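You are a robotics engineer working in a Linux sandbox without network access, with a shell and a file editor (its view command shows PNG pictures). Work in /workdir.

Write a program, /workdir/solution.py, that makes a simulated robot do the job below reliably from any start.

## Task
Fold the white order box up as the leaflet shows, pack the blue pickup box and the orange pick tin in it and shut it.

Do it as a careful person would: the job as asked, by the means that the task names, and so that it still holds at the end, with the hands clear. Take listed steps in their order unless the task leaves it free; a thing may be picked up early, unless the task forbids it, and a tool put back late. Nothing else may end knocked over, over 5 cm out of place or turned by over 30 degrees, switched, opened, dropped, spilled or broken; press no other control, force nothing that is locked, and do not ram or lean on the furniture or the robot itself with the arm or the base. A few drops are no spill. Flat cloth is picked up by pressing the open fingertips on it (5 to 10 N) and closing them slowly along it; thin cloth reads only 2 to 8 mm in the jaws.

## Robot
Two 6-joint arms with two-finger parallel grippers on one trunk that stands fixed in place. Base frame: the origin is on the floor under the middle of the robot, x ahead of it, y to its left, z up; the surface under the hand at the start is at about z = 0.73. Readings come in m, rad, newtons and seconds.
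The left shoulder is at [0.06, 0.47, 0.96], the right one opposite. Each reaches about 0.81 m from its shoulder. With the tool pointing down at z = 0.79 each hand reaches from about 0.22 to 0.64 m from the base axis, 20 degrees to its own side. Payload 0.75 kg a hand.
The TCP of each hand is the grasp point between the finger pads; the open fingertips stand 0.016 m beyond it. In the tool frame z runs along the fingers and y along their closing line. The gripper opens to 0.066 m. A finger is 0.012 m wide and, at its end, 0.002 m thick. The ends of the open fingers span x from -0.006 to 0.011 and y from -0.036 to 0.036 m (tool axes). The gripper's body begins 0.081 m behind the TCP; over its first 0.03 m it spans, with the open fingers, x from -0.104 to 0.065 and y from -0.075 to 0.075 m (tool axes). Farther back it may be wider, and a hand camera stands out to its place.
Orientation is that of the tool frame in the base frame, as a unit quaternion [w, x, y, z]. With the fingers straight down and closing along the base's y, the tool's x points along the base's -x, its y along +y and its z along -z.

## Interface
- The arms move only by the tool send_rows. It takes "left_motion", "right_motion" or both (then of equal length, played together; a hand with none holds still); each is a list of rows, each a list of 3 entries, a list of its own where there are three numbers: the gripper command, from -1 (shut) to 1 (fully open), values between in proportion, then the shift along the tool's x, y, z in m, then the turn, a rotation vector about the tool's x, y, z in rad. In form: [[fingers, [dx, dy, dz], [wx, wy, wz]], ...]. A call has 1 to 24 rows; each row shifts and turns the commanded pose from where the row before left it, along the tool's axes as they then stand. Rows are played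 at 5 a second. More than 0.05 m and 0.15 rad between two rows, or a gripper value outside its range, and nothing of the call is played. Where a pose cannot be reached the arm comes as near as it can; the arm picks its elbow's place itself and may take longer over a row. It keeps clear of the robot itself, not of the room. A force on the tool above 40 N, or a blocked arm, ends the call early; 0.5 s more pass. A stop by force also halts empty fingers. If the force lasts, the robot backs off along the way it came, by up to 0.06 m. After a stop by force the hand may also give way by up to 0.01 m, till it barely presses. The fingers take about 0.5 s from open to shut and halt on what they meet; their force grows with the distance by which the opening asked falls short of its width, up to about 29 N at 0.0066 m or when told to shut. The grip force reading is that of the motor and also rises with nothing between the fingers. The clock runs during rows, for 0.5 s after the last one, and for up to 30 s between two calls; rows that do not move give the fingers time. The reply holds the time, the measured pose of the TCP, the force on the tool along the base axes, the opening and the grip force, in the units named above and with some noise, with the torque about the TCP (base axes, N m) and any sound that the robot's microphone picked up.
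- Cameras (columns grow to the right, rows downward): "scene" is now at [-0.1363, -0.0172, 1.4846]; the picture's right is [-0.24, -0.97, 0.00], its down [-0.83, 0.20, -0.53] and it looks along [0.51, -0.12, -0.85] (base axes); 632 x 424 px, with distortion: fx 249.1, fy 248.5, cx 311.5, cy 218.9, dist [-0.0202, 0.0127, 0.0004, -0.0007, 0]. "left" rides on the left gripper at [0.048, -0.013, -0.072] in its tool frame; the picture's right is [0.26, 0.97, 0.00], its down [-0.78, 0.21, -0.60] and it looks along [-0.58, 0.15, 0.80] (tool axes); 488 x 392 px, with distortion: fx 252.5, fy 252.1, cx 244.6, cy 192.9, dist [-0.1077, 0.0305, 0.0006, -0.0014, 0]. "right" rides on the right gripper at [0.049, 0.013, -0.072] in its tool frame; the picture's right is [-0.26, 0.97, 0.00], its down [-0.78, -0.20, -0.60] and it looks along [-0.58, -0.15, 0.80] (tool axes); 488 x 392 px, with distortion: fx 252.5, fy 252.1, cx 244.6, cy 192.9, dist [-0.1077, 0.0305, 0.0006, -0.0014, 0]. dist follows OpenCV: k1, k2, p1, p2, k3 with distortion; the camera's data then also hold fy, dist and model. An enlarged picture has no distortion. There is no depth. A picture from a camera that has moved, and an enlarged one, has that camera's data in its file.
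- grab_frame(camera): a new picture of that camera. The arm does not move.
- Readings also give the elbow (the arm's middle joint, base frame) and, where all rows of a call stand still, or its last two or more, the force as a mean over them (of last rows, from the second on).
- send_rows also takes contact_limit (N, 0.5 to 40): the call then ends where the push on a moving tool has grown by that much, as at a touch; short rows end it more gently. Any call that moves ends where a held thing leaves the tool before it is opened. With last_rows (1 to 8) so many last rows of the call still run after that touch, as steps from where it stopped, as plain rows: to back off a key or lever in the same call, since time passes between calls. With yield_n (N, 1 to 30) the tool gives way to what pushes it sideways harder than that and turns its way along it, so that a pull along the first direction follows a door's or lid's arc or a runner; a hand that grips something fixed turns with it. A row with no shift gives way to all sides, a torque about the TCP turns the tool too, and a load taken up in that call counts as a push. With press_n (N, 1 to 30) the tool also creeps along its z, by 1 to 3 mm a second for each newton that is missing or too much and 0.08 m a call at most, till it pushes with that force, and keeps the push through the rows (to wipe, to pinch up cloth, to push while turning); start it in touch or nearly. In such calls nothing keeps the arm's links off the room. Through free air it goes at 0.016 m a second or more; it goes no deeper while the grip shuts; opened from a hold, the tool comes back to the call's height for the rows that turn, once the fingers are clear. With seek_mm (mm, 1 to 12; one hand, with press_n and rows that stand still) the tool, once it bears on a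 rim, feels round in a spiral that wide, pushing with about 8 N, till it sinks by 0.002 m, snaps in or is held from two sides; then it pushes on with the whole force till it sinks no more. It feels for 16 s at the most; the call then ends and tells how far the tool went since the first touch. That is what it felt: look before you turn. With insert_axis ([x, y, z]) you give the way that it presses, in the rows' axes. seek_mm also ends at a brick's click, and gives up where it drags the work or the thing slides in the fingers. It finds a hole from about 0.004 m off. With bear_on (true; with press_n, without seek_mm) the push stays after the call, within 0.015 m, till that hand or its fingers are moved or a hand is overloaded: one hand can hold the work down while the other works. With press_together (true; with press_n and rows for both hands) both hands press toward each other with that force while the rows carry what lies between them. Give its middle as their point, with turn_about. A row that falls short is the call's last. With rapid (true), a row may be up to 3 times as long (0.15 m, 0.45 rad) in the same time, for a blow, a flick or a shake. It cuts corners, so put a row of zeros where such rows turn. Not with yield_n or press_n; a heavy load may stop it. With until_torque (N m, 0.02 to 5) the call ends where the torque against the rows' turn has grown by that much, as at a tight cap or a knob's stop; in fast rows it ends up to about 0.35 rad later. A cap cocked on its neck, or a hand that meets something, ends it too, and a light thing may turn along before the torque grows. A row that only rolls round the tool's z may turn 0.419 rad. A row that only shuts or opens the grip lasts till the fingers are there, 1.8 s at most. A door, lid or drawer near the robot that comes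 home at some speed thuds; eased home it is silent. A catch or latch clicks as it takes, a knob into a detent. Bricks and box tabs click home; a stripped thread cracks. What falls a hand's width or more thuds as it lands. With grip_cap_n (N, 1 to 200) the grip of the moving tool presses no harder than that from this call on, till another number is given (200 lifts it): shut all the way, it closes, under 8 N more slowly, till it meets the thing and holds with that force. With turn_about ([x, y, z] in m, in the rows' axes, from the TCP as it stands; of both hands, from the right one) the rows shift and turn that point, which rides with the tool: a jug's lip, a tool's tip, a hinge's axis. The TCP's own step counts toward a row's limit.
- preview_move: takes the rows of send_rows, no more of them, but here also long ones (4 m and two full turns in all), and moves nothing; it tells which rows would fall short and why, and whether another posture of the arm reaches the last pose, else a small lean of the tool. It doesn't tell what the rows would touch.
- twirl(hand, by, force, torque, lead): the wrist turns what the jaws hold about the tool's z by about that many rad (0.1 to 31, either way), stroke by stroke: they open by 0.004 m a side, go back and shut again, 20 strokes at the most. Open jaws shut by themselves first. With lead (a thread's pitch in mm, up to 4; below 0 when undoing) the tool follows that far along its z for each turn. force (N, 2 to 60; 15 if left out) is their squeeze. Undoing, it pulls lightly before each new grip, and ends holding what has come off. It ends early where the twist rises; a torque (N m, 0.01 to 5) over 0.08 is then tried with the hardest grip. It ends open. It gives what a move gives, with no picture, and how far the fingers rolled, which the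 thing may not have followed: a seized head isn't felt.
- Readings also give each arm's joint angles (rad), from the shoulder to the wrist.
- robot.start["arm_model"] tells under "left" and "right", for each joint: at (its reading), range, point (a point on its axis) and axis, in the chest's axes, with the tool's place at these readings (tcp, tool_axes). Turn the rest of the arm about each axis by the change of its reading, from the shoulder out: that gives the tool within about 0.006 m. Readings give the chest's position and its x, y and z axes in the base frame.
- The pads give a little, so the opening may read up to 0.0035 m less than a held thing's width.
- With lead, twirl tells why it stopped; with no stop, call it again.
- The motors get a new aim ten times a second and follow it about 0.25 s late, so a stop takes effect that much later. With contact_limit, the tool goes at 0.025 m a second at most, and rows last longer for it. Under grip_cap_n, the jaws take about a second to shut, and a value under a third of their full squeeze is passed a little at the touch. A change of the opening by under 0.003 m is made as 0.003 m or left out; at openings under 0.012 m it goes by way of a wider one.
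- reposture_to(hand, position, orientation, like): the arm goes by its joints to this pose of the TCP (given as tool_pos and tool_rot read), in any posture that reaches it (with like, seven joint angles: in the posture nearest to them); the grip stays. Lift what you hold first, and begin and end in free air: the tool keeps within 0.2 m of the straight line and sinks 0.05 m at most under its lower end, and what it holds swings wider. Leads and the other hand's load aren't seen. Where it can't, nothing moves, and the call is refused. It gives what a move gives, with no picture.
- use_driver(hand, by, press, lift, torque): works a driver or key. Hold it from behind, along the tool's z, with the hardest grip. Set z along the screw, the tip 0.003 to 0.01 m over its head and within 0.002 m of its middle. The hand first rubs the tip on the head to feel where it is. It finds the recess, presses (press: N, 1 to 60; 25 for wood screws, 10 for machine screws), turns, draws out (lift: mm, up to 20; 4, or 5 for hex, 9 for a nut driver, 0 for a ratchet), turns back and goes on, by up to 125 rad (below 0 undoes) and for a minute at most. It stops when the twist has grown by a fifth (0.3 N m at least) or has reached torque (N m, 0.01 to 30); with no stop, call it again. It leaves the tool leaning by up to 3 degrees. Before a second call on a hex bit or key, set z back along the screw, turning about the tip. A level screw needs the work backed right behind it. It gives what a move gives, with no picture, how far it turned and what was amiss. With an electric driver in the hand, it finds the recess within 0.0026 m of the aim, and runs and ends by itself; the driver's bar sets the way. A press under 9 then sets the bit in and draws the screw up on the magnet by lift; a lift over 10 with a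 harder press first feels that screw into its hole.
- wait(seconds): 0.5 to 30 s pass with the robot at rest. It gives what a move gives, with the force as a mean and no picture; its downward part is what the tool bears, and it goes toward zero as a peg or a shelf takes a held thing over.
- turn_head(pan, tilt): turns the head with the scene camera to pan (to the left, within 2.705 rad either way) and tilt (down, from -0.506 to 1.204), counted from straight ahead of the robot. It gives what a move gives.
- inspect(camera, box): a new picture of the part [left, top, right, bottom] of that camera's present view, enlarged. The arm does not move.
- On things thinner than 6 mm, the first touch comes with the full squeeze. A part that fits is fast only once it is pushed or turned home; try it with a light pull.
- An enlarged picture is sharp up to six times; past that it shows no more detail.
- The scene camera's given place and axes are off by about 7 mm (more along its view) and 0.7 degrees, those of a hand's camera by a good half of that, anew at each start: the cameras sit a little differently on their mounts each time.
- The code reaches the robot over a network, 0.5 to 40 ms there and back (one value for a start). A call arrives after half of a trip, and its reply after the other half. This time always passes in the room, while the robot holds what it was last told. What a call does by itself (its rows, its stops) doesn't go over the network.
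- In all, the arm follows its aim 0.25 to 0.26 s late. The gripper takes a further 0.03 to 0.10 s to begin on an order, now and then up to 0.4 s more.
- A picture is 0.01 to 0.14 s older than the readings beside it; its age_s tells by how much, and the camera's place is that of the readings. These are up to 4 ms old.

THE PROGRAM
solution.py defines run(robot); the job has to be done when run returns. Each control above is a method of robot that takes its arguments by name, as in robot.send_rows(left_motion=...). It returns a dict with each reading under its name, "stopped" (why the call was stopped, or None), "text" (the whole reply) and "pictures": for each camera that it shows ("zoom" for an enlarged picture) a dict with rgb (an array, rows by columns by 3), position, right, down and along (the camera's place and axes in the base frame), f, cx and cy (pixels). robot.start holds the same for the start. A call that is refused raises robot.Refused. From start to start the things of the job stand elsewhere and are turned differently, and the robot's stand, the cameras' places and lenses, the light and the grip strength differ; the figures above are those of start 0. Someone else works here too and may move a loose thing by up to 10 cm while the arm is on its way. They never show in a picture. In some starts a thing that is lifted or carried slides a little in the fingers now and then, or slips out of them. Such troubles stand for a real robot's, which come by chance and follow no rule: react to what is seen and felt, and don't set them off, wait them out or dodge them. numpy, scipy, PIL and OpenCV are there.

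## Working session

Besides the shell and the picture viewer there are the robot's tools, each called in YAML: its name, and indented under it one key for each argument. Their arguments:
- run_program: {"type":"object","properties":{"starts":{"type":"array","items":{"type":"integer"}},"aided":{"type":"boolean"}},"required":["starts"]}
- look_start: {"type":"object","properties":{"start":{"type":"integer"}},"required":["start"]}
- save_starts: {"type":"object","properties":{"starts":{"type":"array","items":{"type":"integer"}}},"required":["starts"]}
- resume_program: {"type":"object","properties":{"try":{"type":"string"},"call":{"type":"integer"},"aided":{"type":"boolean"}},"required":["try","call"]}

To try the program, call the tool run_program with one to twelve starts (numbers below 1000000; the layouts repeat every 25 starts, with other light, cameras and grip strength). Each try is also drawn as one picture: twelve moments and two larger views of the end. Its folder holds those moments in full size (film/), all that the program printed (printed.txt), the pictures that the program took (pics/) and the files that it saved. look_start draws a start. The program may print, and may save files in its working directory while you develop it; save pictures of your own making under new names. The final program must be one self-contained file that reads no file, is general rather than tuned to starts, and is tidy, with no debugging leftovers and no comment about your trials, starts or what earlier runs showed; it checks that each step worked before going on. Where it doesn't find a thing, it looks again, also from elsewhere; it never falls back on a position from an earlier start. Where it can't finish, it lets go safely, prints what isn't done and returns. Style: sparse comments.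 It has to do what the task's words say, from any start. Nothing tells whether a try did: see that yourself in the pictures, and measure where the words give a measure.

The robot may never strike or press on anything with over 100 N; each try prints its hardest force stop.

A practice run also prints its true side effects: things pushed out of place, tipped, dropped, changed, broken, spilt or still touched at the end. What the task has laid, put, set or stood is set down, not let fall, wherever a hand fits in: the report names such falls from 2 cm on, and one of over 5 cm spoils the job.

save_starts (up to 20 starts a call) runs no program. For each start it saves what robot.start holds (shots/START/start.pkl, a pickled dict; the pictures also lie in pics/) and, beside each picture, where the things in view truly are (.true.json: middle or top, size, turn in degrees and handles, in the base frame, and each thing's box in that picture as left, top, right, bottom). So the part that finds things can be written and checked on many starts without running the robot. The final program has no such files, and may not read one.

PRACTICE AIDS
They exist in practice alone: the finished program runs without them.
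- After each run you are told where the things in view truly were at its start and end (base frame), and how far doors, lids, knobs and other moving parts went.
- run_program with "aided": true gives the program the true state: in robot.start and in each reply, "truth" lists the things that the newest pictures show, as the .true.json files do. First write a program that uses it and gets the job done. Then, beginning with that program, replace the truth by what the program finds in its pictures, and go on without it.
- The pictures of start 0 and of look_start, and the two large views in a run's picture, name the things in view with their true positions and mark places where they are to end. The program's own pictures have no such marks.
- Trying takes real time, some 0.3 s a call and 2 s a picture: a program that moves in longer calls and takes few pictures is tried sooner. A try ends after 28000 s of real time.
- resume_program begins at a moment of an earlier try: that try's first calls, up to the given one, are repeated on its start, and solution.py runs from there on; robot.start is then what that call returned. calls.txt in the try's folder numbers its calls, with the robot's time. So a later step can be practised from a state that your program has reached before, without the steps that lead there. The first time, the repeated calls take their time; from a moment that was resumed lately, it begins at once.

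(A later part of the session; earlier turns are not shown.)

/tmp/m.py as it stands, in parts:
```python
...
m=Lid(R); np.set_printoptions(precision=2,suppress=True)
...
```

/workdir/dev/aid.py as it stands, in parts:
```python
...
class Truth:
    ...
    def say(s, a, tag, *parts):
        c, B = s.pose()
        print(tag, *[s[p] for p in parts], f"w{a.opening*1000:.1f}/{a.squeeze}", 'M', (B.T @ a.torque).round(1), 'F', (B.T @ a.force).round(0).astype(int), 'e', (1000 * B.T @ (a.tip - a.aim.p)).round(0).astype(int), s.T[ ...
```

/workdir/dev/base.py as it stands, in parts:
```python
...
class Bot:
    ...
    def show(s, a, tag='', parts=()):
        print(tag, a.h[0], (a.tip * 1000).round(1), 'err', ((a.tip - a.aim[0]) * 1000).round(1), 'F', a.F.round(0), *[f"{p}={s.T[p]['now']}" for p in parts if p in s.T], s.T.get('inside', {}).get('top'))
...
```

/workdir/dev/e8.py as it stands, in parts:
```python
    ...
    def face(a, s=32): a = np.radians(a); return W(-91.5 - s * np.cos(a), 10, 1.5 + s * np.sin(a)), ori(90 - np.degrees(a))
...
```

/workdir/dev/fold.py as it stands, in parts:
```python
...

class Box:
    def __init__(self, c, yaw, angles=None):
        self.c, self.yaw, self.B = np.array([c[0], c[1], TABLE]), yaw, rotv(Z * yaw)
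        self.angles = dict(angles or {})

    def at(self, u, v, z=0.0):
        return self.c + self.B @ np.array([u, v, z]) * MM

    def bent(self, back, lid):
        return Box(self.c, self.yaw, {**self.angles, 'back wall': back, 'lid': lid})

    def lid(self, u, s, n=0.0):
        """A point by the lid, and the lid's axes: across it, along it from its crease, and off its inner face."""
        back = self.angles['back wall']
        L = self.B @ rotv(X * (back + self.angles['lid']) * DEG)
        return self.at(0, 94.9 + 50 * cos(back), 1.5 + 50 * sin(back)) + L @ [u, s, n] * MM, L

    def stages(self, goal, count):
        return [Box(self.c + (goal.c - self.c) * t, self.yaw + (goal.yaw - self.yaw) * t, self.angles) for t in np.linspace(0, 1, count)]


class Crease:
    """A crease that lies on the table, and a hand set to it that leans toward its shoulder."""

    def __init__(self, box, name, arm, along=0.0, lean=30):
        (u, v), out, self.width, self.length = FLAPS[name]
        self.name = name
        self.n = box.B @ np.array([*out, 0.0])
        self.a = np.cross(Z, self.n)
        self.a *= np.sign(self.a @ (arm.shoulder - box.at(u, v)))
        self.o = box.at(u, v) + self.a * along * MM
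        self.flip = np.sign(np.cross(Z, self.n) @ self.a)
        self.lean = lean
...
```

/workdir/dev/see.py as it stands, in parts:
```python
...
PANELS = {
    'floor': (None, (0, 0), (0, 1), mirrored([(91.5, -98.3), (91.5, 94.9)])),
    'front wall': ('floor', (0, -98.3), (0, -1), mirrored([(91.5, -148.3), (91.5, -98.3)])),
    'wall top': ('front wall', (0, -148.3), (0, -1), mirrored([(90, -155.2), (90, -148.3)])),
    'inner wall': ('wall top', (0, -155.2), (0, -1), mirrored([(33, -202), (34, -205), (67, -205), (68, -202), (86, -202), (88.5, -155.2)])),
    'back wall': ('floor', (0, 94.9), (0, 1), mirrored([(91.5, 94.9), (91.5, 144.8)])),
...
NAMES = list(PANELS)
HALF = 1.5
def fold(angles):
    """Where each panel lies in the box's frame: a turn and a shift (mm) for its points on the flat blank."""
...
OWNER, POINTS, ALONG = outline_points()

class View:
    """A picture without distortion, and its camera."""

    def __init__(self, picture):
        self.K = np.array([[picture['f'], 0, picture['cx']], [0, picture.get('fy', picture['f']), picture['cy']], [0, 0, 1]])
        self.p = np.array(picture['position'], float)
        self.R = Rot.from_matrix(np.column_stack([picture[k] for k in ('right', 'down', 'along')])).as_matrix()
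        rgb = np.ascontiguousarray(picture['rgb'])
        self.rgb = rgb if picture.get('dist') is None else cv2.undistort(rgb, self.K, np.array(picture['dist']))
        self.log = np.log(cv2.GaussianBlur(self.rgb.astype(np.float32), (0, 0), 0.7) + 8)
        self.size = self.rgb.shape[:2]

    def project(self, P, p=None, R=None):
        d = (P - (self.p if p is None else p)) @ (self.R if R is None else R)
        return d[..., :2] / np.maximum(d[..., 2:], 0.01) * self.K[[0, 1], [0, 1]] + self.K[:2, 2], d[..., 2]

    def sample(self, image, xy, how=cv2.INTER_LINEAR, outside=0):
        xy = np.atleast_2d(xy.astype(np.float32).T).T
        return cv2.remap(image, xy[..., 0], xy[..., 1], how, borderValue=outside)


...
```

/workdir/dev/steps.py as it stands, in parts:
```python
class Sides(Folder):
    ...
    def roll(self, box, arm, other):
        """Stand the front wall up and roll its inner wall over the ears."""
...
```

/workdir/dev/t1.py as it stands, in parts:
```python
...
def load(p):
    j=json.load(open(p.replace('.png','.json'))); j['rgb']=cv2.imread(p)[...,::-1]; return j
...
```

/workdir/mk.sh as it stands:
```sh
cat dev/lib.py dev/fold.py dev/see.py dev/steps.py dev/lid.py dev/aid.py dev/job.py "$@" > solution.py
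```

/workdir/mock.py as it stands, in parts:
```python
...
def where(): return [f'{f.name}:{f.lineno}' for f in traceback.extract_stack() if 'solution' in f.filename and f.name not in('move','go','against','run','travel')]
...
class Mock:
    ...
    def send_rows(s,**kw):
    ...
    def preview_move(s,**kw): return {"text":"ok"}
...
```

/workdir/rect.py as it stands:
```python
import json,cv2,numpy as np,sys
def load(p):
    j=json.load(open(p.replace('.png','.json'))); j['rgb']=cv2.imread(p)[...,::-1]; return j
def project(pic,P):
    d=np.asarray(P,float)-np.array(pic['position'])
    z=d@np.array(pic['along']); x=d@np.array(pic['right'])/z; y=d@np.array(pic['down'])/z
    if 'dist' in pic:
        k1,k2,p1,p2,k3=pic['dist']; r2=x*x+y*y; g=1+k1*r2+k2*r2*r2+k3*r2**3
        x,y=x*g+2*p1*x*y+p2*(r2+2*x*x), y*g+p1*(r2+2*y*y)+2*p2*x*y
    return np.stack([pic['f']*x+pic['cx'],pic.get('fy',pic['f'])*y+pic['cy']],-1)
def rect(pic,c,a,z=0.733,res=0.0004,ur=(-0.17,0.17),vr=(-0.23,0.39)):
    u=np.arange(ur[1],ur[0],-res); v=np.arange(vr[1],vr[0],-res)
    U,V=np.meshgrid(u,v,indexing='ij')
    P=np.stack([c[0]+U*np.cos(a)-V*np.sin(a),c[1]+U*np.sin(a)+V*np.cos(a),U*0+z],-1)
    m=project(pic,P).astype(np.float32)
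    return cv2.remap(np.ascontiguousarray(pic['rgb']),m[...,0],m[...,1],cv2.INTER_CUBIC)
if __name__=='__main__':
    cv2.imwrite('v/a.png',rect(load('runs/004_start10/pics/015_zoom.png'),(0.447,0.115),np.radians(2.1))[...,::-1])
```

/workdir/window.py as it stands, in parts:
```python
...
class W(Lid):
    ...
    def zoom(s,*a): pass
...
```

View /workdir/start0/pics/000_scene.png

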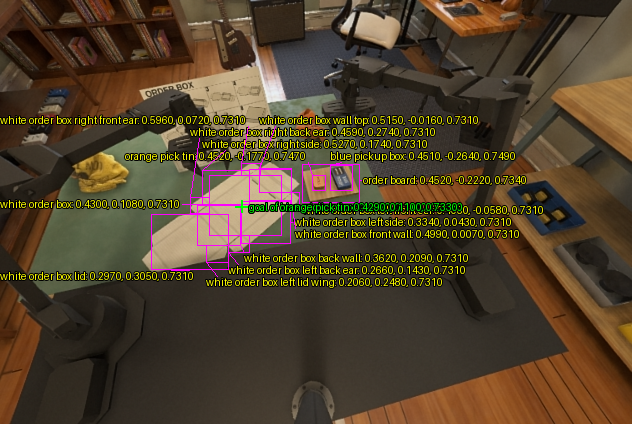

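```bash
cd /workdir; cat top.py; python top.py "range(25)"; cat mont.py crop.py
```

```text
import sys,cv2,numpy as np,json
from rect import load,project
ims=[]
for n in eval(sys.argv[1]):
    pic=load(f'shots/{n}/pics/000_scene.png'); res=0.004
    x=np.arange(0.9,0.1,-res); y=np.arange(0.8,-0.55,-res); X,Y=np.meshgrid(x,y,indexing='ij')
    m=project(pic,np.stack([X,Y,X*0+0.73],-1)).astype(np.float32)
    im=cv2.remap(np.ascontiguousarray(pic['rgb'][...,::-1]),m[...,0],m[...,1],cv2.INTER_LINEAR); im=(255*(im/255.)**0.7).astype(np.uint8)
    px=lambda a,b:(int((0.8-b)/res),int((0.9-a)/res))
    cv2.rectangle(im,px(0.542,0.47),px(0.258,-0.105),(0,0,255),1)
    cv2.putText(im,str(n),(3,14),0,0.5,(0,255,255),1); ims.append(im)
while len(ims)%5: ims.append(ims[0]*0)
cv2.imwrite('v/m.png',np.vstack([np.hstack(ims[i:i+5]) for i in range(0,len(ims),5)]))
import sys,glob,cv2,numpy as np
d=sorted(glob.glob('runs/*'))[-1] if sys.argv[1]=='last' else glob.glob('runs/%s*'%sys.argv[1])[0]
pat=sys.argv[2] if len(sys.argv)>2 else 'zoom'
f=sorted(x for x in glob.glob(d+'/pics/*.png') if any(p in x.split('/')[-1] for p in pat.split(',')) and '000_' not in x)
if len(sys.argv)>3: f=eval('f['+sys.argv[3]+']')
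W=int(sys.argv[4]) if len(sys.argv)>4 else 520
ims=[]
for x in f:
    im=cv2.imread(x); im=cv2.resize(im,(W,int(W*0.7)),interpolation=cv2.INTER_AREA); im=(255*(im/255.)**0.8).astype(np.uint8)
    cv2.putText(im,x.split('/')[-1][:-4],(4,16),0,0.5,(0,255,255),1); ims.append(im)
n=min(len(ims),1600//W if len(ims)!=4 else 2)
while len(ims)%n: ims.append(ims[0]*0)
cv2.imwrite('v/m.png',np.vstack([np.hstack(ims[i:i+n]) for i in range(0,len(ims),n)])); print(d,len(f))
import sys,glob,cv2,numpy as np
d=sorted(glob.glob('runs/*'))[-1] if sys.argv[1]=='last' else glob.glob('runs/%s*'%sys.argv[1])[0]
ns=sys.argv[2].split(','); x0,y0,x1,y1=map(int,(sys.argv[3] if len(sys.argv)>3 else '170,70,380,260').split(','))
ims=[]
for n in ns:
    im=cv2.imread(glob.glob(f'{d}/pics/{n}_*.png')[0])[y0:y1,x0:x1]; k=520/(x1-x0); im=cv2.resize(im,None,fx=k,fy=k,interpolation=cv2.INTER_CUBIC); im=(255*(im/255.)**0.7).astype(np.uint8)
    cv2.putText(im,n,(4,16),0,0.5,(0,255,255),1); ims.append(im)
n=min(3,len(ims))
while len(ims)%n: ims.append(ims[0]*0)
cv2.imwrite('v/m.png',np.vstack([np.hstack(ims[i:i+n]) for i in range(0,len(ims),n)]))
```

View /workdir/v/m.png

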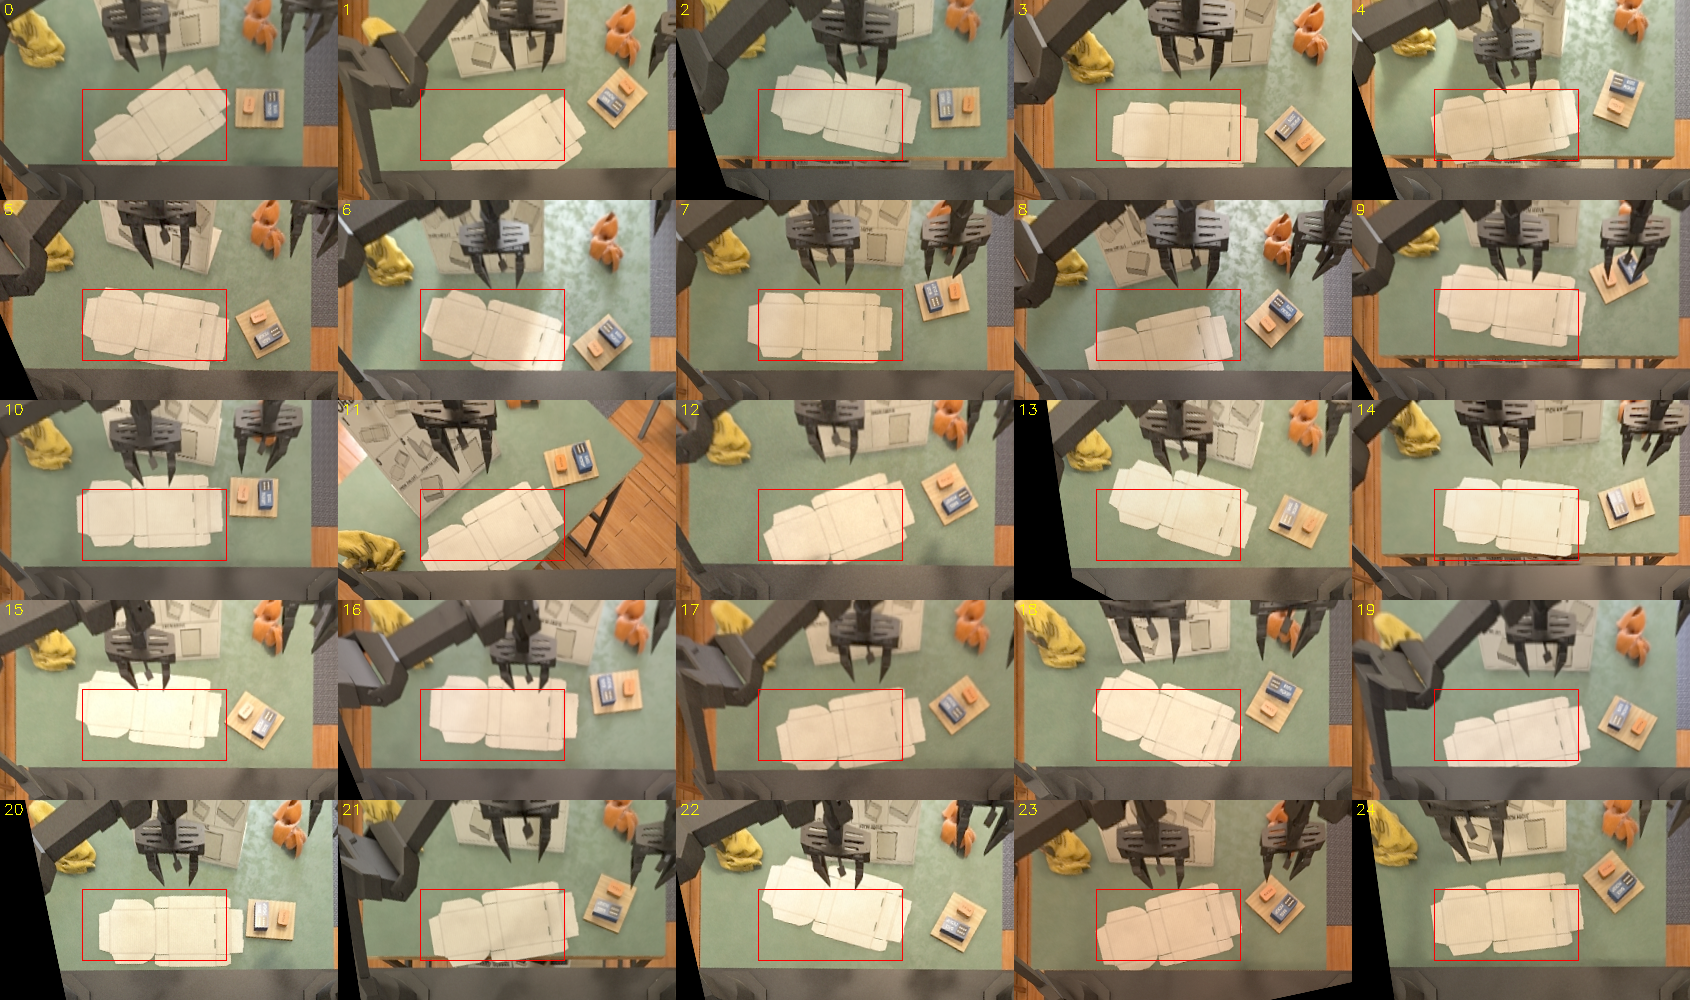

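```bash
cd /workdir; f=$(ls runs/072_start10/pics/*zoom.json | tail -1); cat $f; echo; cat runs/072_start10/pics/000_scene.json; echo; cat dev/t2.py; python - <<'E'
import pickle
s=pickle.load(open('shots/10/start.pkl','rb'))
print([k for k in s]); print(s['left_tool_rot'], s['left_tool_pos']); print({k:v for k,v in s['pictures']['left'].items() if k!='rgb'})
for j in s['arm_model']['left']['joints'] if 'joints' in s['arm_model']['left'] else [s['arm_model']['left']]: print(j)
E
for r in 037 054 061 063 065 071; do ls runs/${r}_start10/pics | grep -c zoom; done; python - <<'E'
import glob,cv2,numpy as np
ims=[]
for r in ('037','054','061','063','065','071'):
    f=sorted(glob.glob(f'/workdir/runs/{r}_start10/pics/*zoom.png'))
    if f: ims.append(cv2.resize(cv2.imread(f[-1]),(632,424)))
while len(ims)%2: ims.append(ims[0]*0)
cv2.imwrite('/workdir/v/m.png',np.vstack([np.hstack(ims[i:i+2]) for i in range(0,len(ims),2)]))
E
```

```text
{"position": [-0.1366, 0.0094, 1.4828], "right": [0.1328, -0.9911, 0.0], "down": [-0.8561, -0.1147, -0.504], "along": [0.4995, 0.0669, -0.8637], "f": 660.6, "cx": 395.9, "cy": 318.5, "age_s": 0.03}
{"position": [-0.1365, 0.0094, 1.4828], "right": [0.1326, -0.9912, 0.0], "down": [-0.8561, -0.1145, -0.504], "along": [0.4995, 0.0668, -0.8637], "f": 253.3, "cx": 311.5, "cy": 218.9, "fy": 252.6, "dist": [-0.0202, 0.0127, 0.0004, -0.0007, 0], "model": "radial", "age_s": 0.024}
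exec(open('dev/t1.py').read())
out={}
for n in (10,7,13,30,47):
    log,start,T,c,yaw=pickle.load(open(f'runs/072_start{n}/log.pkl','rb'))
    box=Box(c,yaw); rows=[]; mounts={}; comp={}
    for name in ('left','right'):
        a=Arm(name,start); v=View(start['pictures'][name]); mounts[name]=a,a.R.T@(v.p-a.tip),a.R.T@v.R,v.K
        comp[name]=np.array([View(r['pictures'][name]).rgb for m,r,*_ in log if m==name]).max(0)
        print(name,mounts[name][1]*1000,logr(mounts[name][2])/DEG,v.K[0,0],a.opening)
    for name,r,went,run,qc in log:
        v=View(r['pictures'][name]); p0,R0=v.p,v.R; a,mp,mR,_=mounts[name]
        R=R0@mR.T; tip=p0-R@mp; q=a.ik(tip,R)[0]
        e,H=fit_camera(v,box,(32,24,16,10,6,4,3,2,2))
        good=((e.weight>0.2)&(np.abs(e.off)<1.2))
        rows.append(dict(name=name,q=q,tip=tip,R=R,p0=p0,R0=R0,p=v.p,Rc=v.R,H=H,n=good.sum(),N=len(good),went=went,run=run,qc=qc,age=r['pictures'][name]['age_s']))
    out[n]=rows,{k:m[1:] for k,m in mounts.items()},comp; print(n,[(int(r['n']),int(100*r['n']/r['N'])) for r in rows])
pickle.dump(out,open('v/cal.pkl','wb'))
['stopped', 'text', 'time_s', 'left_tool_pos', 'left_tool_rot', 'left_wrist_force', 'left_torque', 'left_opening', 'left_grasp_force', 'left_joint angles', 'left_elbow', 'right_tool_pos', 'right_tool_rot', 'right_wrist_force', 'right_torque', 'right_opening', 'right_grasp_force', 'right_joint angles', 'right_elbow', 'chest position', 'chest axes', 'head pan, tilt', 'pictures', 'arm_model']
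[-0.007, 0.001, 1.0, 0.009] [0.3332, 0.1176, 0.9882]
{'position': array([0.2867, 0.1035, 1.0601]), 'right': array([-0.2542,  0.967 ,  0.0203]), 'down': array([0.7833, 0.1934, 0.5909]), 'along': array([ 0.5674,  0.1662, -0.8066]), 'f': 252.5, 'cx': 244.6, 'cy': 192.9, 'fy': 252.1, 'dist': array([-0.1077,  0.0305,  0.0006, -0.0014,  0.    ]), 'model': 'radial', 'age_s': 0.038}
{'at': [0.91106, 0.32673, 0.0, 1.36869, 0.0, 1.46939, 0.90775], 'range': [[-3.05433, 3.05433], [-1.81514, 1.22173], [0.0, 0.0], [0.03491, 3.10669], [-3.05433, 3.05433], [-1.8326, 2.19911], [-3.05433, 3.05433]], 'point': [[0.06, 0.47, -0.048], [0.06, 0.47, 0.0], [0.06, 0.47, 0.0], [0.1536, 0.3494, 0.265], [0.2752, 0.1926, 0.2402], [0.336, 0.1142, 0.2277], [0.3346, 0.1161, 0.123]], 'axis': [[0.0, 0.0, -1.0], [0.7901, 0.6129, 0.0], [0.0, 0.0, 0.0], [0.7901, 0.6129, 0.0], [-0.6082, 0.784, 0.1242], [0.7901, 0.613, -0.0001], [0.0143, -0.0183, 0.9997]], 'slides': [False, False, False, False, False, False, False], 'tcp': [0.3333, 0.1178, 0.0281], 'tool_axes': [[-0.9999, 0.0023, 0.0135], [0.0025, 0.9998, 0.0182], [-0.0135, 0.0183, -0.9997]]}
0
18
10
4
6
6
```

View /workdir/v/m.png

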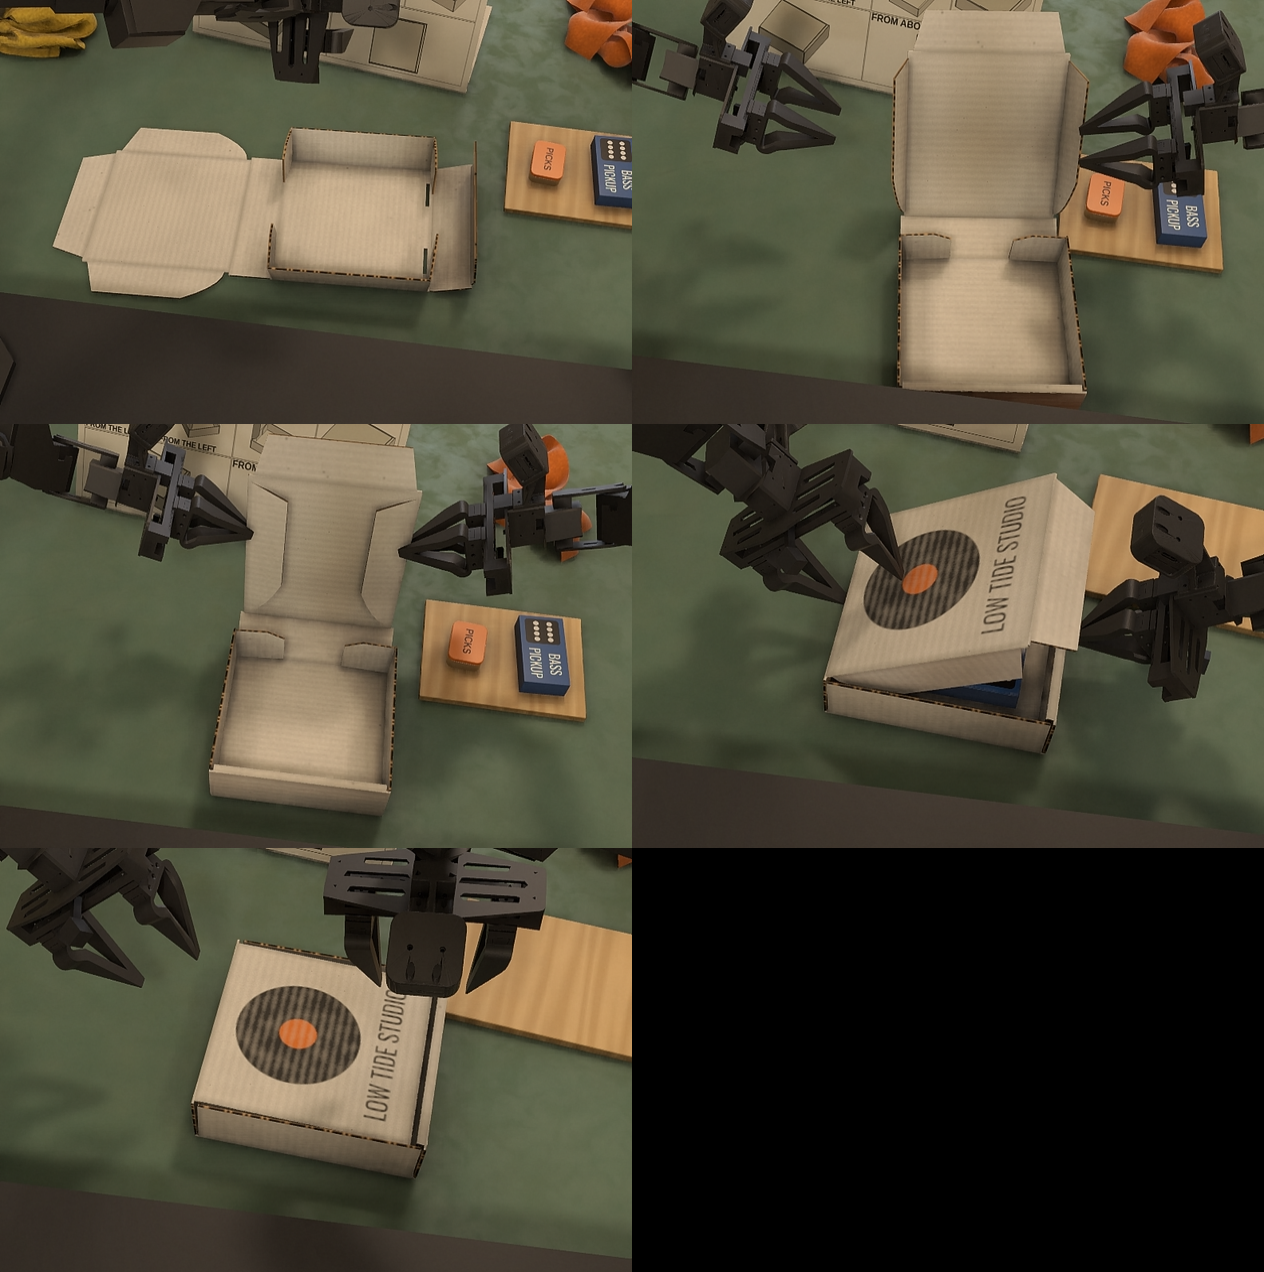

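```bash
cd /workdir; mkdir -p src
cat > src/a_arm.py <<'E'
"""Fold the order box, pack it and shut it.

Card springs back, so each crease is folded well past its final angle. The hand cameras calibrate the arms and the
scene camera on the flat blank; from then on a model of the box is fitted to the scene camera's pictures.
"""
import copy
import itertools
import re

import cv2
import numpy as np
from scipy.spatial.transform import Rotation as Rot

X, Y, Z = np.eye(3)
DEG, MM = np.pi / 180, 0.001
TABLE = 0.73
JAWS = 0.066
TIP = np.array([0.003, 0, 0.016])
UPPER, FORE, HAND, CRANK = 0.3058, 0.3, np.array([0.003, 0, 0.216]), 0.196
FLANGE = np.array([[0, 0, 1.0], [0, 1, 0], [-1, 0, 0]])
LOW = np.array([-3.05, -1.81, 0.04, -3.05, -1.83, -3.05])
HIGH = np.array([3.05, 1.22, 3.10, 3.05, 2.19, 3.05])
STIFFNESS = np.array([77, 210, 190, 38, 60, 15])
EFFORT = np.array([3, 3, 3, 0.8, 1.2, 0.3])
# Corners of the hand's rail, camera, mount and wrist, from the fingertips.
HULL = np.array([[x, y, z] for xs, y0, zs in (((-25, 19), 75, (-97, -124)), ((45, 62), 22, (-86, -108)),
                                              ((-53, -107), 30, (-121, -156)), ((-38, 32), 35, (-216, -250)))
                 for x in xs for y in (-y0, y0) for z in zs]) * MM


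class Failed(Exception):
    pass


def sin(degrees):
    return np.sin(degrees * DEG)


def cos(degrees):
    return np.cos(degrees * DEG)


def unit(v):
    return np.asarray(v, float) / np.linalg.norm(v)


def rotv(v):
    return cv2.Rodrigues(np.asarray(v, float))[0]


def logr(R):
    return Rot.from_matrix(R).as_rotvec()


def frame(z, y):
    z = unit(z)
    y = unit(y - np.dot(y, z) * z)
    return np.column_stack([np.cross(y, z), y, z])


class Pose:
    """Point between the fingertips, tool axes, jaw opening, and the push wanted at a point of the tool."""

    def __init__(self, p, R, w=JAWS, F=(0, 0, 0), at=(0, 0, 0)):
        self.p, self.R, self.w = np.array(p, float), R, w
        self.F, self.at = np.array(F, float), np.array(at, float)

    def but(self, **changes):
        return Pose(**{**vars(self), **changes})

    def up(self, height):
        return self.but(p=self.p + height * Z, F=(0, 0, 0))

    def back(self, way):
        return self.but(p=self.p - way * self.R[:, 2], F=(0, 0, 0))

    def toward(self, other, t):
        def mix(a, b):
            return a + (b - a) * t
        return Pose(mix(self.p, other.p), self.R @ rotv(logr(self.R.T @ other.R) * t), mix(self.w, other.w),
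                    mix(self.F, other.F), mix(self.at, other.at))


class Arm:
    def __init__(self, name, start):
        self.name = name
        self.side = 1 if name == 'left' else -1
        self.shoulder = np.array([0.06, 0.47 * self.side, 0.96])
        self.trim = np.array([0, -0.004, -0.001, 0.007, -0.002, -0.003])
        self.q, self.offset = np.zeros((2, 6))
        self.read(start)
        self.settle(self.opening)

    def read(self, reply):
        R = Rot.from_quat(np.roll(reply[self.name + '_tool_rot'], -1)).as_matrix()
        q = self.ik(reply[self.name + '_tool_pos'] + R @ TIP, R)[0] + self.offset
        self.went, self.q = np.clip((q - self.q) / 0.006, -1, 1), q
        self.tip, self.R = self.fk(q)[:2]
        self.opening, self.squeeze = reply[self.name + '_opening'], reply[self.name + '_grasp_force']

    def settle(self, w):
        """The commanded pose is the measured one."""
        self.aim, self.command = Pose(self.tip, self.R, w), self.tcp(self.q - self.offset)
        self.target = self.easy = self.q
        self.band, self.slack, self.run, self.load, self.bias = np.zeros((5, 6))

    def correct(self, change):
        """The joints truly stand so much farther than was thought."""
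        self.offset, self.q, self.target = self.offset + change, self.q + change, self.target + change
        self.tip, self.R = self.fk(self.q)[:2]
        self.aim = Pose(*self.fk(self.target)[:2], self.aim.w)

    def chain(self, q):
        R, p, axes, points = np.eye(3), self.shoulder, [], []
        links = (0 * X, UPPER * (X * np.sin(CRANK) + Z * np.cos(CRANK)), 0 * X, FORE * X, 0 * X, FLANGE @ HAND)
        for axis, angle, link in zip((Z, Y, Y, X, Y, X), q - [0, 0, np.pi / 2, 0, 0, 0], links):
            axes.append(R @ axis)
            points.append(p)
            R = R @ rotv(axis * angle)
            p = p + R @ link
        return p, R @ FLANGE, np.array(axes), np.array(points)

    def fk(self, q):
        p, R, axes, points = self.chain(q)
        return p, R, np.vstack([np.cross(axes, p - points).T, axes.T])

    def tcp(self, q):
        p, R = self.chain(q)[:2]
        return Pose(p - R @ TIP, R)

    def ik(self, p, R):
        d = p - R @ HAND - self.shoulder
        reach = np.linalg.norm(d)
        far = np.clip(reach, 0.05, UPPER + FORE - 1e-4)
        yaw, rise = np.arctan2(d[1], d[0]), np.arcsin(d[2] / reach)
        upper, fore = (np.arccos((a * a + far * far - b * b) / (2 * a * far)) for a, b in ((UPPER, FORE), (FORE, UPPER)))
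        shoulder, slope = np.pi / 2 - rise - upper - CRANK, fore - rise
        M = (rotv(Z * yaw) @ rotv(Y * slope)).T @ R @ FLANGE.T
        return np.array([yaw, shoulder, slope + np.pi / 2 - shoulder, np.arctan2(M[1, 0], -M[2, 0]),
                         np.arccos(np.clip(M[0, 0], -1, 1)), np.arctan2(M[0, 1], M[0, 2])]), reach

    def room(self, poses):
        """How comfortably the arm gets through these poses: under 0 it doesn't, 1 is ample."""
        worst, before = 1.0, None
        for pose in poses:
            q, reach = self.ik(pose.p, pose.R)
            q, hull = q - self.offset, pose.p + HULL @ pose.R.T
            plate = np.maximum(hull[:, 0] - 0.205, hull[:, 2] - 0.84).min()
            jump = before is not None and np.abs(q - before).max() > 2.5
            worst = min(worst, (0.592 - reach) / 0.05, (reach - 0.17) / 0.05, (np.minimum(q - LOW, HIGH - q).min() - 0.05) / 0.3,
                        (q[4] - 0.25) / 0.4, plate / 0.02, -1 if jump else 1)
            before = q
        return worst

    def row(self, pose):
        """One row to the pose, with what the soft joints need on top for their friction and for the push."""
        q, reach = self.ik(pose.p, pose.R)
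        far = reach - 0.45
        band = np.array([4.2, 11 + 28 * far, 5.2, 1.5, 1.5, 2]) / 1000
        sag = np.array([0, -55 * far, 44 * far + 220 * far ** 2, 0, 0, 0]) / 1000
        load = self.fk(q)[2].T @ np.r_[pose.F, np.cross(pose.R @ pose.at, pose.F)] / STIFFNESS
        self.slack = np.clip(self.slack + (q - self.target + load - self.load) / 0.002, -1, 1)
        self.run = np.where(self.run * (q - self.target) < 0, 0, self.run) + q - self.target
        self.target, self.load, self.aim, self.band = q, load, pose, band
        self.easy = q + band * self.slack + load + self.bias
        was, goal = self.command, self.tcp(np.clip(self.easy + sag + self.trim - self.offset, LOW, HIGH))
        shift, turn = was.R.T @ (goal.p - was.p), logr(was.R.T @ goal.R)
        share = 1 / max(1, np.linalg.norm(shift) / 0.049, np.linalg.norm(turn) / 0.148)
        self.command = was.toward(goal, share)
        return [float(np.clip(2 * pose.w / JAWS - 1, -1, 1)), (shift * share).tolist(), (turn * share).tolist()]

    def push(self):
        """The force that the tool puts on the work, from how far the joints are held back; smooth joints count most."""
        J = self.fk(self.q)[2]
        J = J[:3] + np.cross(J[3:].T, self.R @ self.aim.at).T
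        doubt = STIFFNESS * (0.004 + self.band * (1 - np.abs(self.went)))
        return np.linalg.lstsq(J.T / doubt[:, None], STIFFNESS * (self.easy - self.q - self.band * self.went) / doubt, rcond=None)[0]

    def learn(self):
        moved = np.abs(self.run) > 0.012
        change = 0.6 * (moved | (np.arange(6) > 2)) * np.clip(self.target - self.q, -0.015, 0.015)
        self.trim, self.easy = self.trim + change, self.easy - change
        self.target = self.q

    def lean_in(self):
        """Push harder where the work holds the hand back."""
        self.bias = np.clip(self.bias + 0.6 * (self.target - self.q), -EFFORT / STIFFNESS, EFFORT / STIFFNESS)

    def route(self, goal, height):
        """Over to the goal by the joints, with the fingertips at least this high."""
        ends = [e.up(max(0, height - e.p[2])) for e in (self.aim, goal)]
        qs = [self.ik(e.p, e.R)[0] for e in ends]
        count = int(max(np.abs(qs[1] - qs[0]).max() / 0.12, np.linalg.norm(ends[1].p - ends[0].p) / 0.036)) + 1
        way = []
        for t in np.linspace(0, 1, count + 1):
            pose = Pose(*self.fk(qs[0] + (qs[1] - qs[0]) * t)[:2], ends[0].toward(ends[1], t).w)
            way.append(pose.up(max(0, height - pose.p[2])))
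        return way + [goal]

    def finger(self, p, least=0, out=None):
        """Shut fingers set on a point, leaning toward their shoulder as far as the reach asks."""
        out = unit((p - self.shoulder) * [1, 1, 0]) if out is None else out
        for lean in range(least, 60, 2):
            z = out * sin(lean) - Z * cos(lean)
            if np.linalg.norm(p - HAND[2] * z - self.shoulder) < 0.565:
                break
        return Pose(p + Z * 0.005 * sin(lean), frame(z, np.cross(Z, out)), 0.0)


class Motion:
    def __init__(self, robot):
        self.robot, self.clicks = robot, 0
        self.left, self.right = self.arms = [Arm(name, robot.start) for name in ('left', 'right')]

    def take(self, reply):
        for arm in self.arms:
            arm.read(reply)
        self.clicks += sum(line.count('click') for line in reply['text'].splitlines() if 'heard' in line)
        return reply

    def play(self, poses, options):
        before = [dict(vars(arm)) for arm in self.arms]
        call = {arm.name + '_motion': [arm.row(pose) for pose in way] for arm, way in poses.items()}
        text = self.robot.preview_move(**call)['text']
        if 'would fall short' in text:
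            for arm, state in zip(self.arms, before):
                vars(arm).update(state)
            raise Failed(text)
        return self.take(self.robot.send_rows(**call, **options))['stopped']

    def move(self, ways, step=0.035, turn=0.125, free=False, **options):
        """Take the hands through their poses; free says that they end in the open, where their lag can be learnt."""
        rows = {}
        for arm, way in ways.items():
            rows[arm], a = [], arm.aim
            for b in way:
                count = int(np.ceil(max(np.linalg.norm(b.p - a.p) / step, np.linalg.norm(logr(a.R.T @ b.R)) / turn,
                                        np.linalg.norm(b.F - a.F) / 4, 1) - 1e-6))
                rows[arm] += [a.toward(b, (i + 1) / count) for i in range(count)]
                a = b
        while any(rows.values()):
            count = min(24, max(map(len, rows.values())))
            poses = {arm: (way + [way[-1] if way else arm.aim] * count)[:count] for arm, way in rows.items()}
            stop = self.play(poses, options)
            if stop:
                count = min(count, int(re.search(r'row (\d+)', stop + ' row 1').group(1)))
                aims = {arm: poses[arm][count - 1] if arm in poses else arm.aim for arm in self.arms}
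                for arm in self.arms:
                    arm.settle(aims[arm].w)
                if 'left the tool' not in stop:
                    raise Failed(stop)
                self.say('(left the tool)')  #D
                rows = {arm: [aims[arm]] + rows.get(arm, [])[count:] for arm in self.arms}
            else:
                rows = {arm: way[count:] for arm, way in rows.items()}
        if free:
            for arm in ways:
                arm.learn()

    def go(self, arm, *way, **options):
        self.move({arm: way}, **options)

    def travel(self, arm, goal, height=TABLE + 0.085):
        self.go(arm, *arm.route(goal, height), goal, free=True)

    def release(self, arm, pose, w):
        for _ in range(3):
            self.go(arm, *[pose.but(w=w)] * 2, grip_cap_n=200)
            if arm.opening > w - 0.004:
                return
        raise Failed(f'the {arm.name} jaws did not open')

    def park(self, *arms, height=TABLE + 0.1):
        """Take hands aside, out of the scene camera's way."""
        goals = {arm: arm.finger(np.array([0.3, 0.1 + 0.38 * arm.side, 0.94])).but(w=JAWS) for arm in arms or self.arms}
        self.move({arm: arm.route(goal, height) for arm, goal in goals.items() if np.linalg.norm(goal.p - arm.aim.p) > 0.01}, free=True)


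E
python - <<'E'
s=open('/workdir/dev/see.py').read()
head=s[:s.index('class View')]
box='''class Box:
    """Where the box's floor lies, and how far each crease is folded (degrees)."""

    def __init__(self, c, yaw, angles=None):
        self.c, self.yaw, self.B = np.array([c[0], c[1], TABLE]), yaw, rotv(Z * yaw)
        self.angles = {**dict.fromkeys(NAMES, 0.0), **(angles or {})}

    def at(self, u, v, z=0.0):
        return self.c + self.B @ np.array([u, v, z]) * MM

    def but(self, angles):
        return Box(self.c, self.yaw, {**self.angles, **angles})

    def bent(self, back, lid):
        return self.but({'back wall': back, 'lid': lid})

    def lid(self, u, s, n=0.0):
        """A point by the lid, and the lid's axes: across it, along it from its crease, and off its inner face."""
        back = self.angles['back wall']
        L = self.B @ rotv(X * (back + self.angles['lid']) * DEG)
        return self.at(0, 94.9 + 50 * cos(back), HALF + 50 * sin(back)) + L @ [u, s, n] * MM, L

    def stages(self, goal, count):
        return [Box(self.c + (goal.c - self.c) * t, self.yaw + (goal.yaw - self.yaw) * t, self.angles) for t in np.linspace(0, 1, count)]

    def place(self, owner, points, folded=None):
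        """Where points of the flat blank now lie; owner tells their panels."""
        R, t = folded or fold(self.angles)
        return self.c + (np.einsum('nij,nj->ni', R[owner], points) + t[owner]) @ self.B.T * MM


'''
open('/workdir/src/b_box.py','w').write(head+box)
E
cat > src/c_see.py <<'E'
class View:
    """A picture without distortion, its camera, and the pixels where the robot hides the view."""

    def __init__(self, picture):
        self.K = np.array([[picture['f'], 0, picture['cx']], [0, picture.get('fy', picture['f']), picture['cy']], [0, 0, 1]])
        self.p = np.array(picture['position'], float)
        self.R = Rot.from_matrix(np.column_stack([picture[k] for k in ('right', 'down', 'along')])).as_matrix()
        rgb = np.ascontiguousarray(picture['rgb'])
        self.rgb = rgb if picture.get('dist') is None else cv2.undistort(rgb, self.K, np.array(picture['dist']))
        self.log = np.log(cv2.GaussianBlur(self.rgb.astype(np.float32), (0, 0), 0.7) + 8)
        self.size = self.rgb.shape[:2]
        self.hidden = np.zeros(self.size, np.uint8)

    def seen_from(self, p, R):
        view = copy.copy(self)
        view.p, view.R = p, R
        return view

    def nudged(self, by):
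        return self.seen_from(self.p + by[:3], rotv(by[3:]) @ self.R)

    def project(self, P):
        d = (P - self.p) @ self.R
        return d[..., :2] / np.maximum(d[..., 2:], 0.01) * self.K[[0, 1], [0, 1]] + self.K[:2, 2], d[..., 2]

    def cover(self, mask, points):
        xy = np.clip(self.project(points)[0], -4000, 4000)
        return cv2.fillConvexPoly(mask, cv2.convexHull(np.int32(xy * 8)), 1, shift=3)


def sample(image, xy, how=cv2.INTER_LINEAR, outside=0):
    xy = xy.astype(np.float32)
    return cv2.remap(image, xy[..., 0], xy[..., 1], how, borderValue=outside)


def draw(view, box):
    """Which panel each pixel shows and how near, and the side of each panel that the camera sees."""
    R, t = folded = fold(box.angles)
    normals, origins = R[:, :, 2] @ box.B.T, box.c + t @ box.B.T * MM
    facing = np.sign(np.einsum('ij,ij->i', view.p - origins, normals))
    label, near = np.full(view.size, -1, np.int16), np.zeros(view.size, np.float32)
    for i, name in enumerate(NAMES):
        corners = np.array([(u, v, HALF * facing[i]) for u, v in PANELS[name][3]])
        P = box.place(np.full(len(corners), i), corners, folded)
        depth, ahead = (P - view.p) @ view.R[:, 2] - 0.02, []
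        for a, b, da, db in zip(P, np.roll(P, -1, 0), depth, np.roll(depth, -1)):
            ahead += [a] * int(da > 0) + [a + (b - a) * da / (da - db) for _ in range(int(da * db < 0))]
        if len(ahead) > 2:
            rows, columns = np.nonzero(cv2.fillPoly(np.zeros(view.size, np.uint8), [np.int32(view.project(np.array(ahead))[0] * 8)], 1, shift=3))
            plane = normals[i] @ view.R @ np.linalg.inv(view.K) / (normals[i] @ (P[0] - view.p) + 1e-9)
            nearness = plane[0] * columns + plane[1] * rows + plane[2]
            front = nearness > near[rows, columns]
            label[rows[front], columns[front]], near[rows[front], columns[front]] = i, nearness[front]
    return label, near, facing, normals


class Edges:
    """The box's edges that a view should show."""

    def __init__(self, view, box):
        label, near, facing, normals = draw(view, box)
        points = POINTS + HALF * facing[OWNER, None] * Z
        xy, depth = view.project(box.place(OWNER, points))
        along = view.project(box.place(OWNER, points + ALONG))[0] - xy
        scale = np.linalg.norm(along, axis=1, keepdims=True) + 1e-9
        out = along[:, ::-1] * [1, -1] / scale * -facing[OWNER, None]
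        pixel = depth / view.K[0, 0] / MM
        at = lambda image, way, **more: sample(image, (xy + out * way[:, None])[:, None], cv2.INTER_NEAREST, **more)[:, 0]
        gap = np.maximum(2.5, 2.0 / pixel)
        inner, outer, farther = (at(label, way, outside=-2) for way in (-gap, gap, 2.2 * gap))
        behind = 1 / np.maximum(at(near, gap), 1e-3) - depth
        bent = np.einsum('ij,ij->i', (normals * facing[:, None])[OWNER], (normals * facing[:, None])[outer]) < 0.8
        self.free = (outer == -1) & (farther == -1)
        keep = (depth > 0.03) & (inner == OWNER) & (self.free | (outer >= 0) & (behind > -0.004) & (bent | (behind > 0.012)))
        keep &= (at(label, -2 * gap, outside=-2) > -2) & (at(view.hidden, 0 * gap) == 0)
        self.view, self.owner, self.points, self.xy, self.out = view, OWNER[keep], points[keep], xy[keep], out[keep]
        self.free, self.pixel = self.free[keep], pixel[keep]

    def contrast(self, steps):
        """How strong an edge there is so many pixels outside each point."""
        along = self.out[:, ::-1] * [1, -1]
        line = self.xy[:, None] + self.out[:, None] * steps[:, None]
        rise = sum(sample(self.view.log, line + (self.out * a + along * b)[:, None]) * a for a in (-1, 1) for b in (-1.5, 0, 1.5)) / 3
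        return np.where(self.free[:, None], rise[..., 1] - 2 * rise[..., 0], np.abs(rise[..., 0]))

    def search(self, reach):
        """Move each point to the likeliest edge within reach (pixels)."""
        steps = np.arange(-reach - 1, reach + 1.01, 0.5)
        strength = self.contrast(steps) if len(self.xy) else np.zeros((0, len(steps)))
        a, b, c = strength[:, :-2], strength[:, 1:-1], strength[:, 2:]
        merit = np.where((b >= a) & (b > c), np.tanh(b / 0.35) * np.exp(-0.5 * (steps[1:-1] / reach) ** 2), 0)
        k, rows = merit.argmax(1), np.arange(len(merit))
        a, b, c = a[rows, k], b[rows, k], c[rows, k]
        self.off = steps[k + 1] + np.clip(0.25 * (a - c) / np.minimum(a - 2 * b + c, -1e-6), -0.5, 0.5)
        self.found = self.xy + self.out * self.off[:, None]
        self.weight = np.clip((b - 0.05) / 0.2, 0, 1) * (merit[rows, k] > 0) * np.where(self.free, 1, 0.5)
        return self

    def miss(self, box, view, folded):
        return ((view.project(box.place(self.owner, self.points, folded))[0] - self.found) * self.out).sum(1)

    def share(self):
        return float(((self.weight > 0.2) & (np.abs(self.off) < 1.5)).sum() / max(len(self.off), 30))


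def fit(model, sigma, reaches):
    """Least squares on the edges. model(x) gives a box and its views; x is expected within sigma of zero."""
    def miss(x):
        box, views = model(x * sigma)
        folded = fold(box.angles)
        return np.concatenate([e.miss(box, view, folded) for e, view in zip(edges, views)])
    x, one = np.zeros(len(sigma)), np.eye(len(sigma))
    for reach in reaches:
        box, views = model(x * sigma)
        edges = [Edges(view, box).search(reach) for view in views]
        r, step = miss(x), 0 * x
        J = np.column_stack([(miss(x + d * 1e-3) - r) / 1e-3 for d in one])
        for _ in range(6):
            w = np.concatenate([e.weight for e in edges]) / (1 + ((r + J @ step) / (0.3 * reach)) ** 2) / reach ** 2
            step = -np.linalg.solve(J.T @ (J * w[:, None]) + one, J.T @ (w * r) + x)
        x = x + step
    return x * sigma, edges


def find_fingers(view):
    """How far a hand camera truly sits from its given place; the view is in the tool's frame and shows the open fingers."""
    down, lines = np.linspace(2, 26, 13)[:, None], []
    for s in (1, -1):
        for start, way, steps, off in (((0, 33, 0), X, np.linspace(-3.5, 3.5, 6)[:, None], Z), ((-4.82, 33, 0), (-0.351, 0.094, -1), down, -X),
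                                       ((4.82, 35.84, 0), (0.213, 0.395, -1), down, (1, 0.5, 0.6))):
            lines += [np.array([start + t * way, way, off]) * [1, s, 1] * MM for t in steps]
    P, along, off = np.transpose(lines, (1, 0, 2))
    xy = view.project(P)[0]
    out = (view.project(P + along)[0] - xy)[:, ::-1] * [1, -1]
    out *= np.sign(((view.project(P + off)[0] - xy) * out).sum(1, keepdims=True)) / np.linalg.norm(out, axis=1, keepdims=True)
    grey, best = cv2.GaussianBlur(view.rgb.astype(np.float32).mean(2), (0, 0), 0.7), np.zeros(3)
    for step, count, apart, image in ((1, 12, 2.5, np.log(grey + 8)), (0.25, 8, 1, grey / 300)):
        grid = best + np.array(list(itertools.product(np.arange(-count, count + 1), repeat=3))) * step * MM
        xy = view.project(P - grid[:, None])[0]
        best = grid[np.tanh(sample(image, xy + apart * out) - sample(image, xy - apart * out)).sum(1).argmax()]
    return best


E
cat > dev/u1.py <<'E'
import sys,pickle,json,glob,time
for f in sorted(glob.glob('src/[a-d]*.py')): exec(open(f).read())
np.set_printoptions(precision=2, suppress=True, linewidth=200)
def load(p):
    j=json.load(open(p.replace('.png','.json'))); j['rgb']=cv2.imread(p)[...,::-1]; return j
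def overlay(view,e,k=2):
    im=cv2.resize(view.rgb[...,::-1],None,fx=k,fy=k,interpolation=cv2.INTER_CUBIC)
    for xy,w,o,fr in zip(e.xy,e.weight,e.off,e.free):
        cv2.circle(im,tuple(np.int32((xy*k+(k-1)/2)*4)),5,((0,255,0) if fr else (255,255,0)) if w>0.2 and abs(o)<1.2 else (0,0,255),-1,shift=2)
    return im
E
cat > v/design.py <<'E'
exec(open('dev/u1.py').read())
out=pickle.load(open('v/cal.pkl','rb')); MO=pickle.load(open('v/mount.pkl','rb')); S=pickle.load(open('shots/10/start.pkl','rb'))
for n,(rows,mounts,comp) in out.items():
    for name,(p,R,K) in mounts.items():
        v=View(dict(f=K[0,0],fy=K[1,1],cx=K[0,2],cy=K[1,2],position=p-[0.003,0,0],right=R[:,0],down=R[:,1],along=R[:,2],rgb=comp[name]))
        t=time.time(); d=find_fingers(v); print(n,name,d*1000,(MO[n,name][:3]+[0.003,0,0])*1000,round(time.time()-t,2))
cv2.imwrite('v/m.png',np.hstack([out[n][2][k][...,::-1] for n,k in ((10,'left'),(7,'right'),(47,'left'))]))
E
python v/design.py
```

```text
10 left [ 0.5  -0.25 -4.25] [ 0.44 -0.27 -3.95] 0.16
10 right [-4.5   1.25 -4.5 ] [-4.42  1.11 -4.2 ] 0.1
7 left [-0.75  2.   -0.5 ] [-0.89  1.64  0.1 ] 0.09
7 right [-3.5  -1.5   5.25] [-3.39 -1.63  5.1 ] 0.09
13 left [-4.75  1.25 -3.  ] [-4.93  1.11 -2.82] 0.1
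13 right [ 3.5   2.25 -5.  ] [ 3.39  2.08 -4.91] 0.09
30 left [-0.25  2.25 -3.5 ] [-0.08  2.32 -3.47] 0.09
30 right [ 3.75 -1.25 -5.25] [ 3.92 -1.26 -5.47] 0.09
47 left [-2.5  -1.25  0.25] [-2.26 -1.05  0.32] 0.09
47 right [-3.25 -3.5   6.  ] [-3.15 -3.43  5.72] 0.09
```

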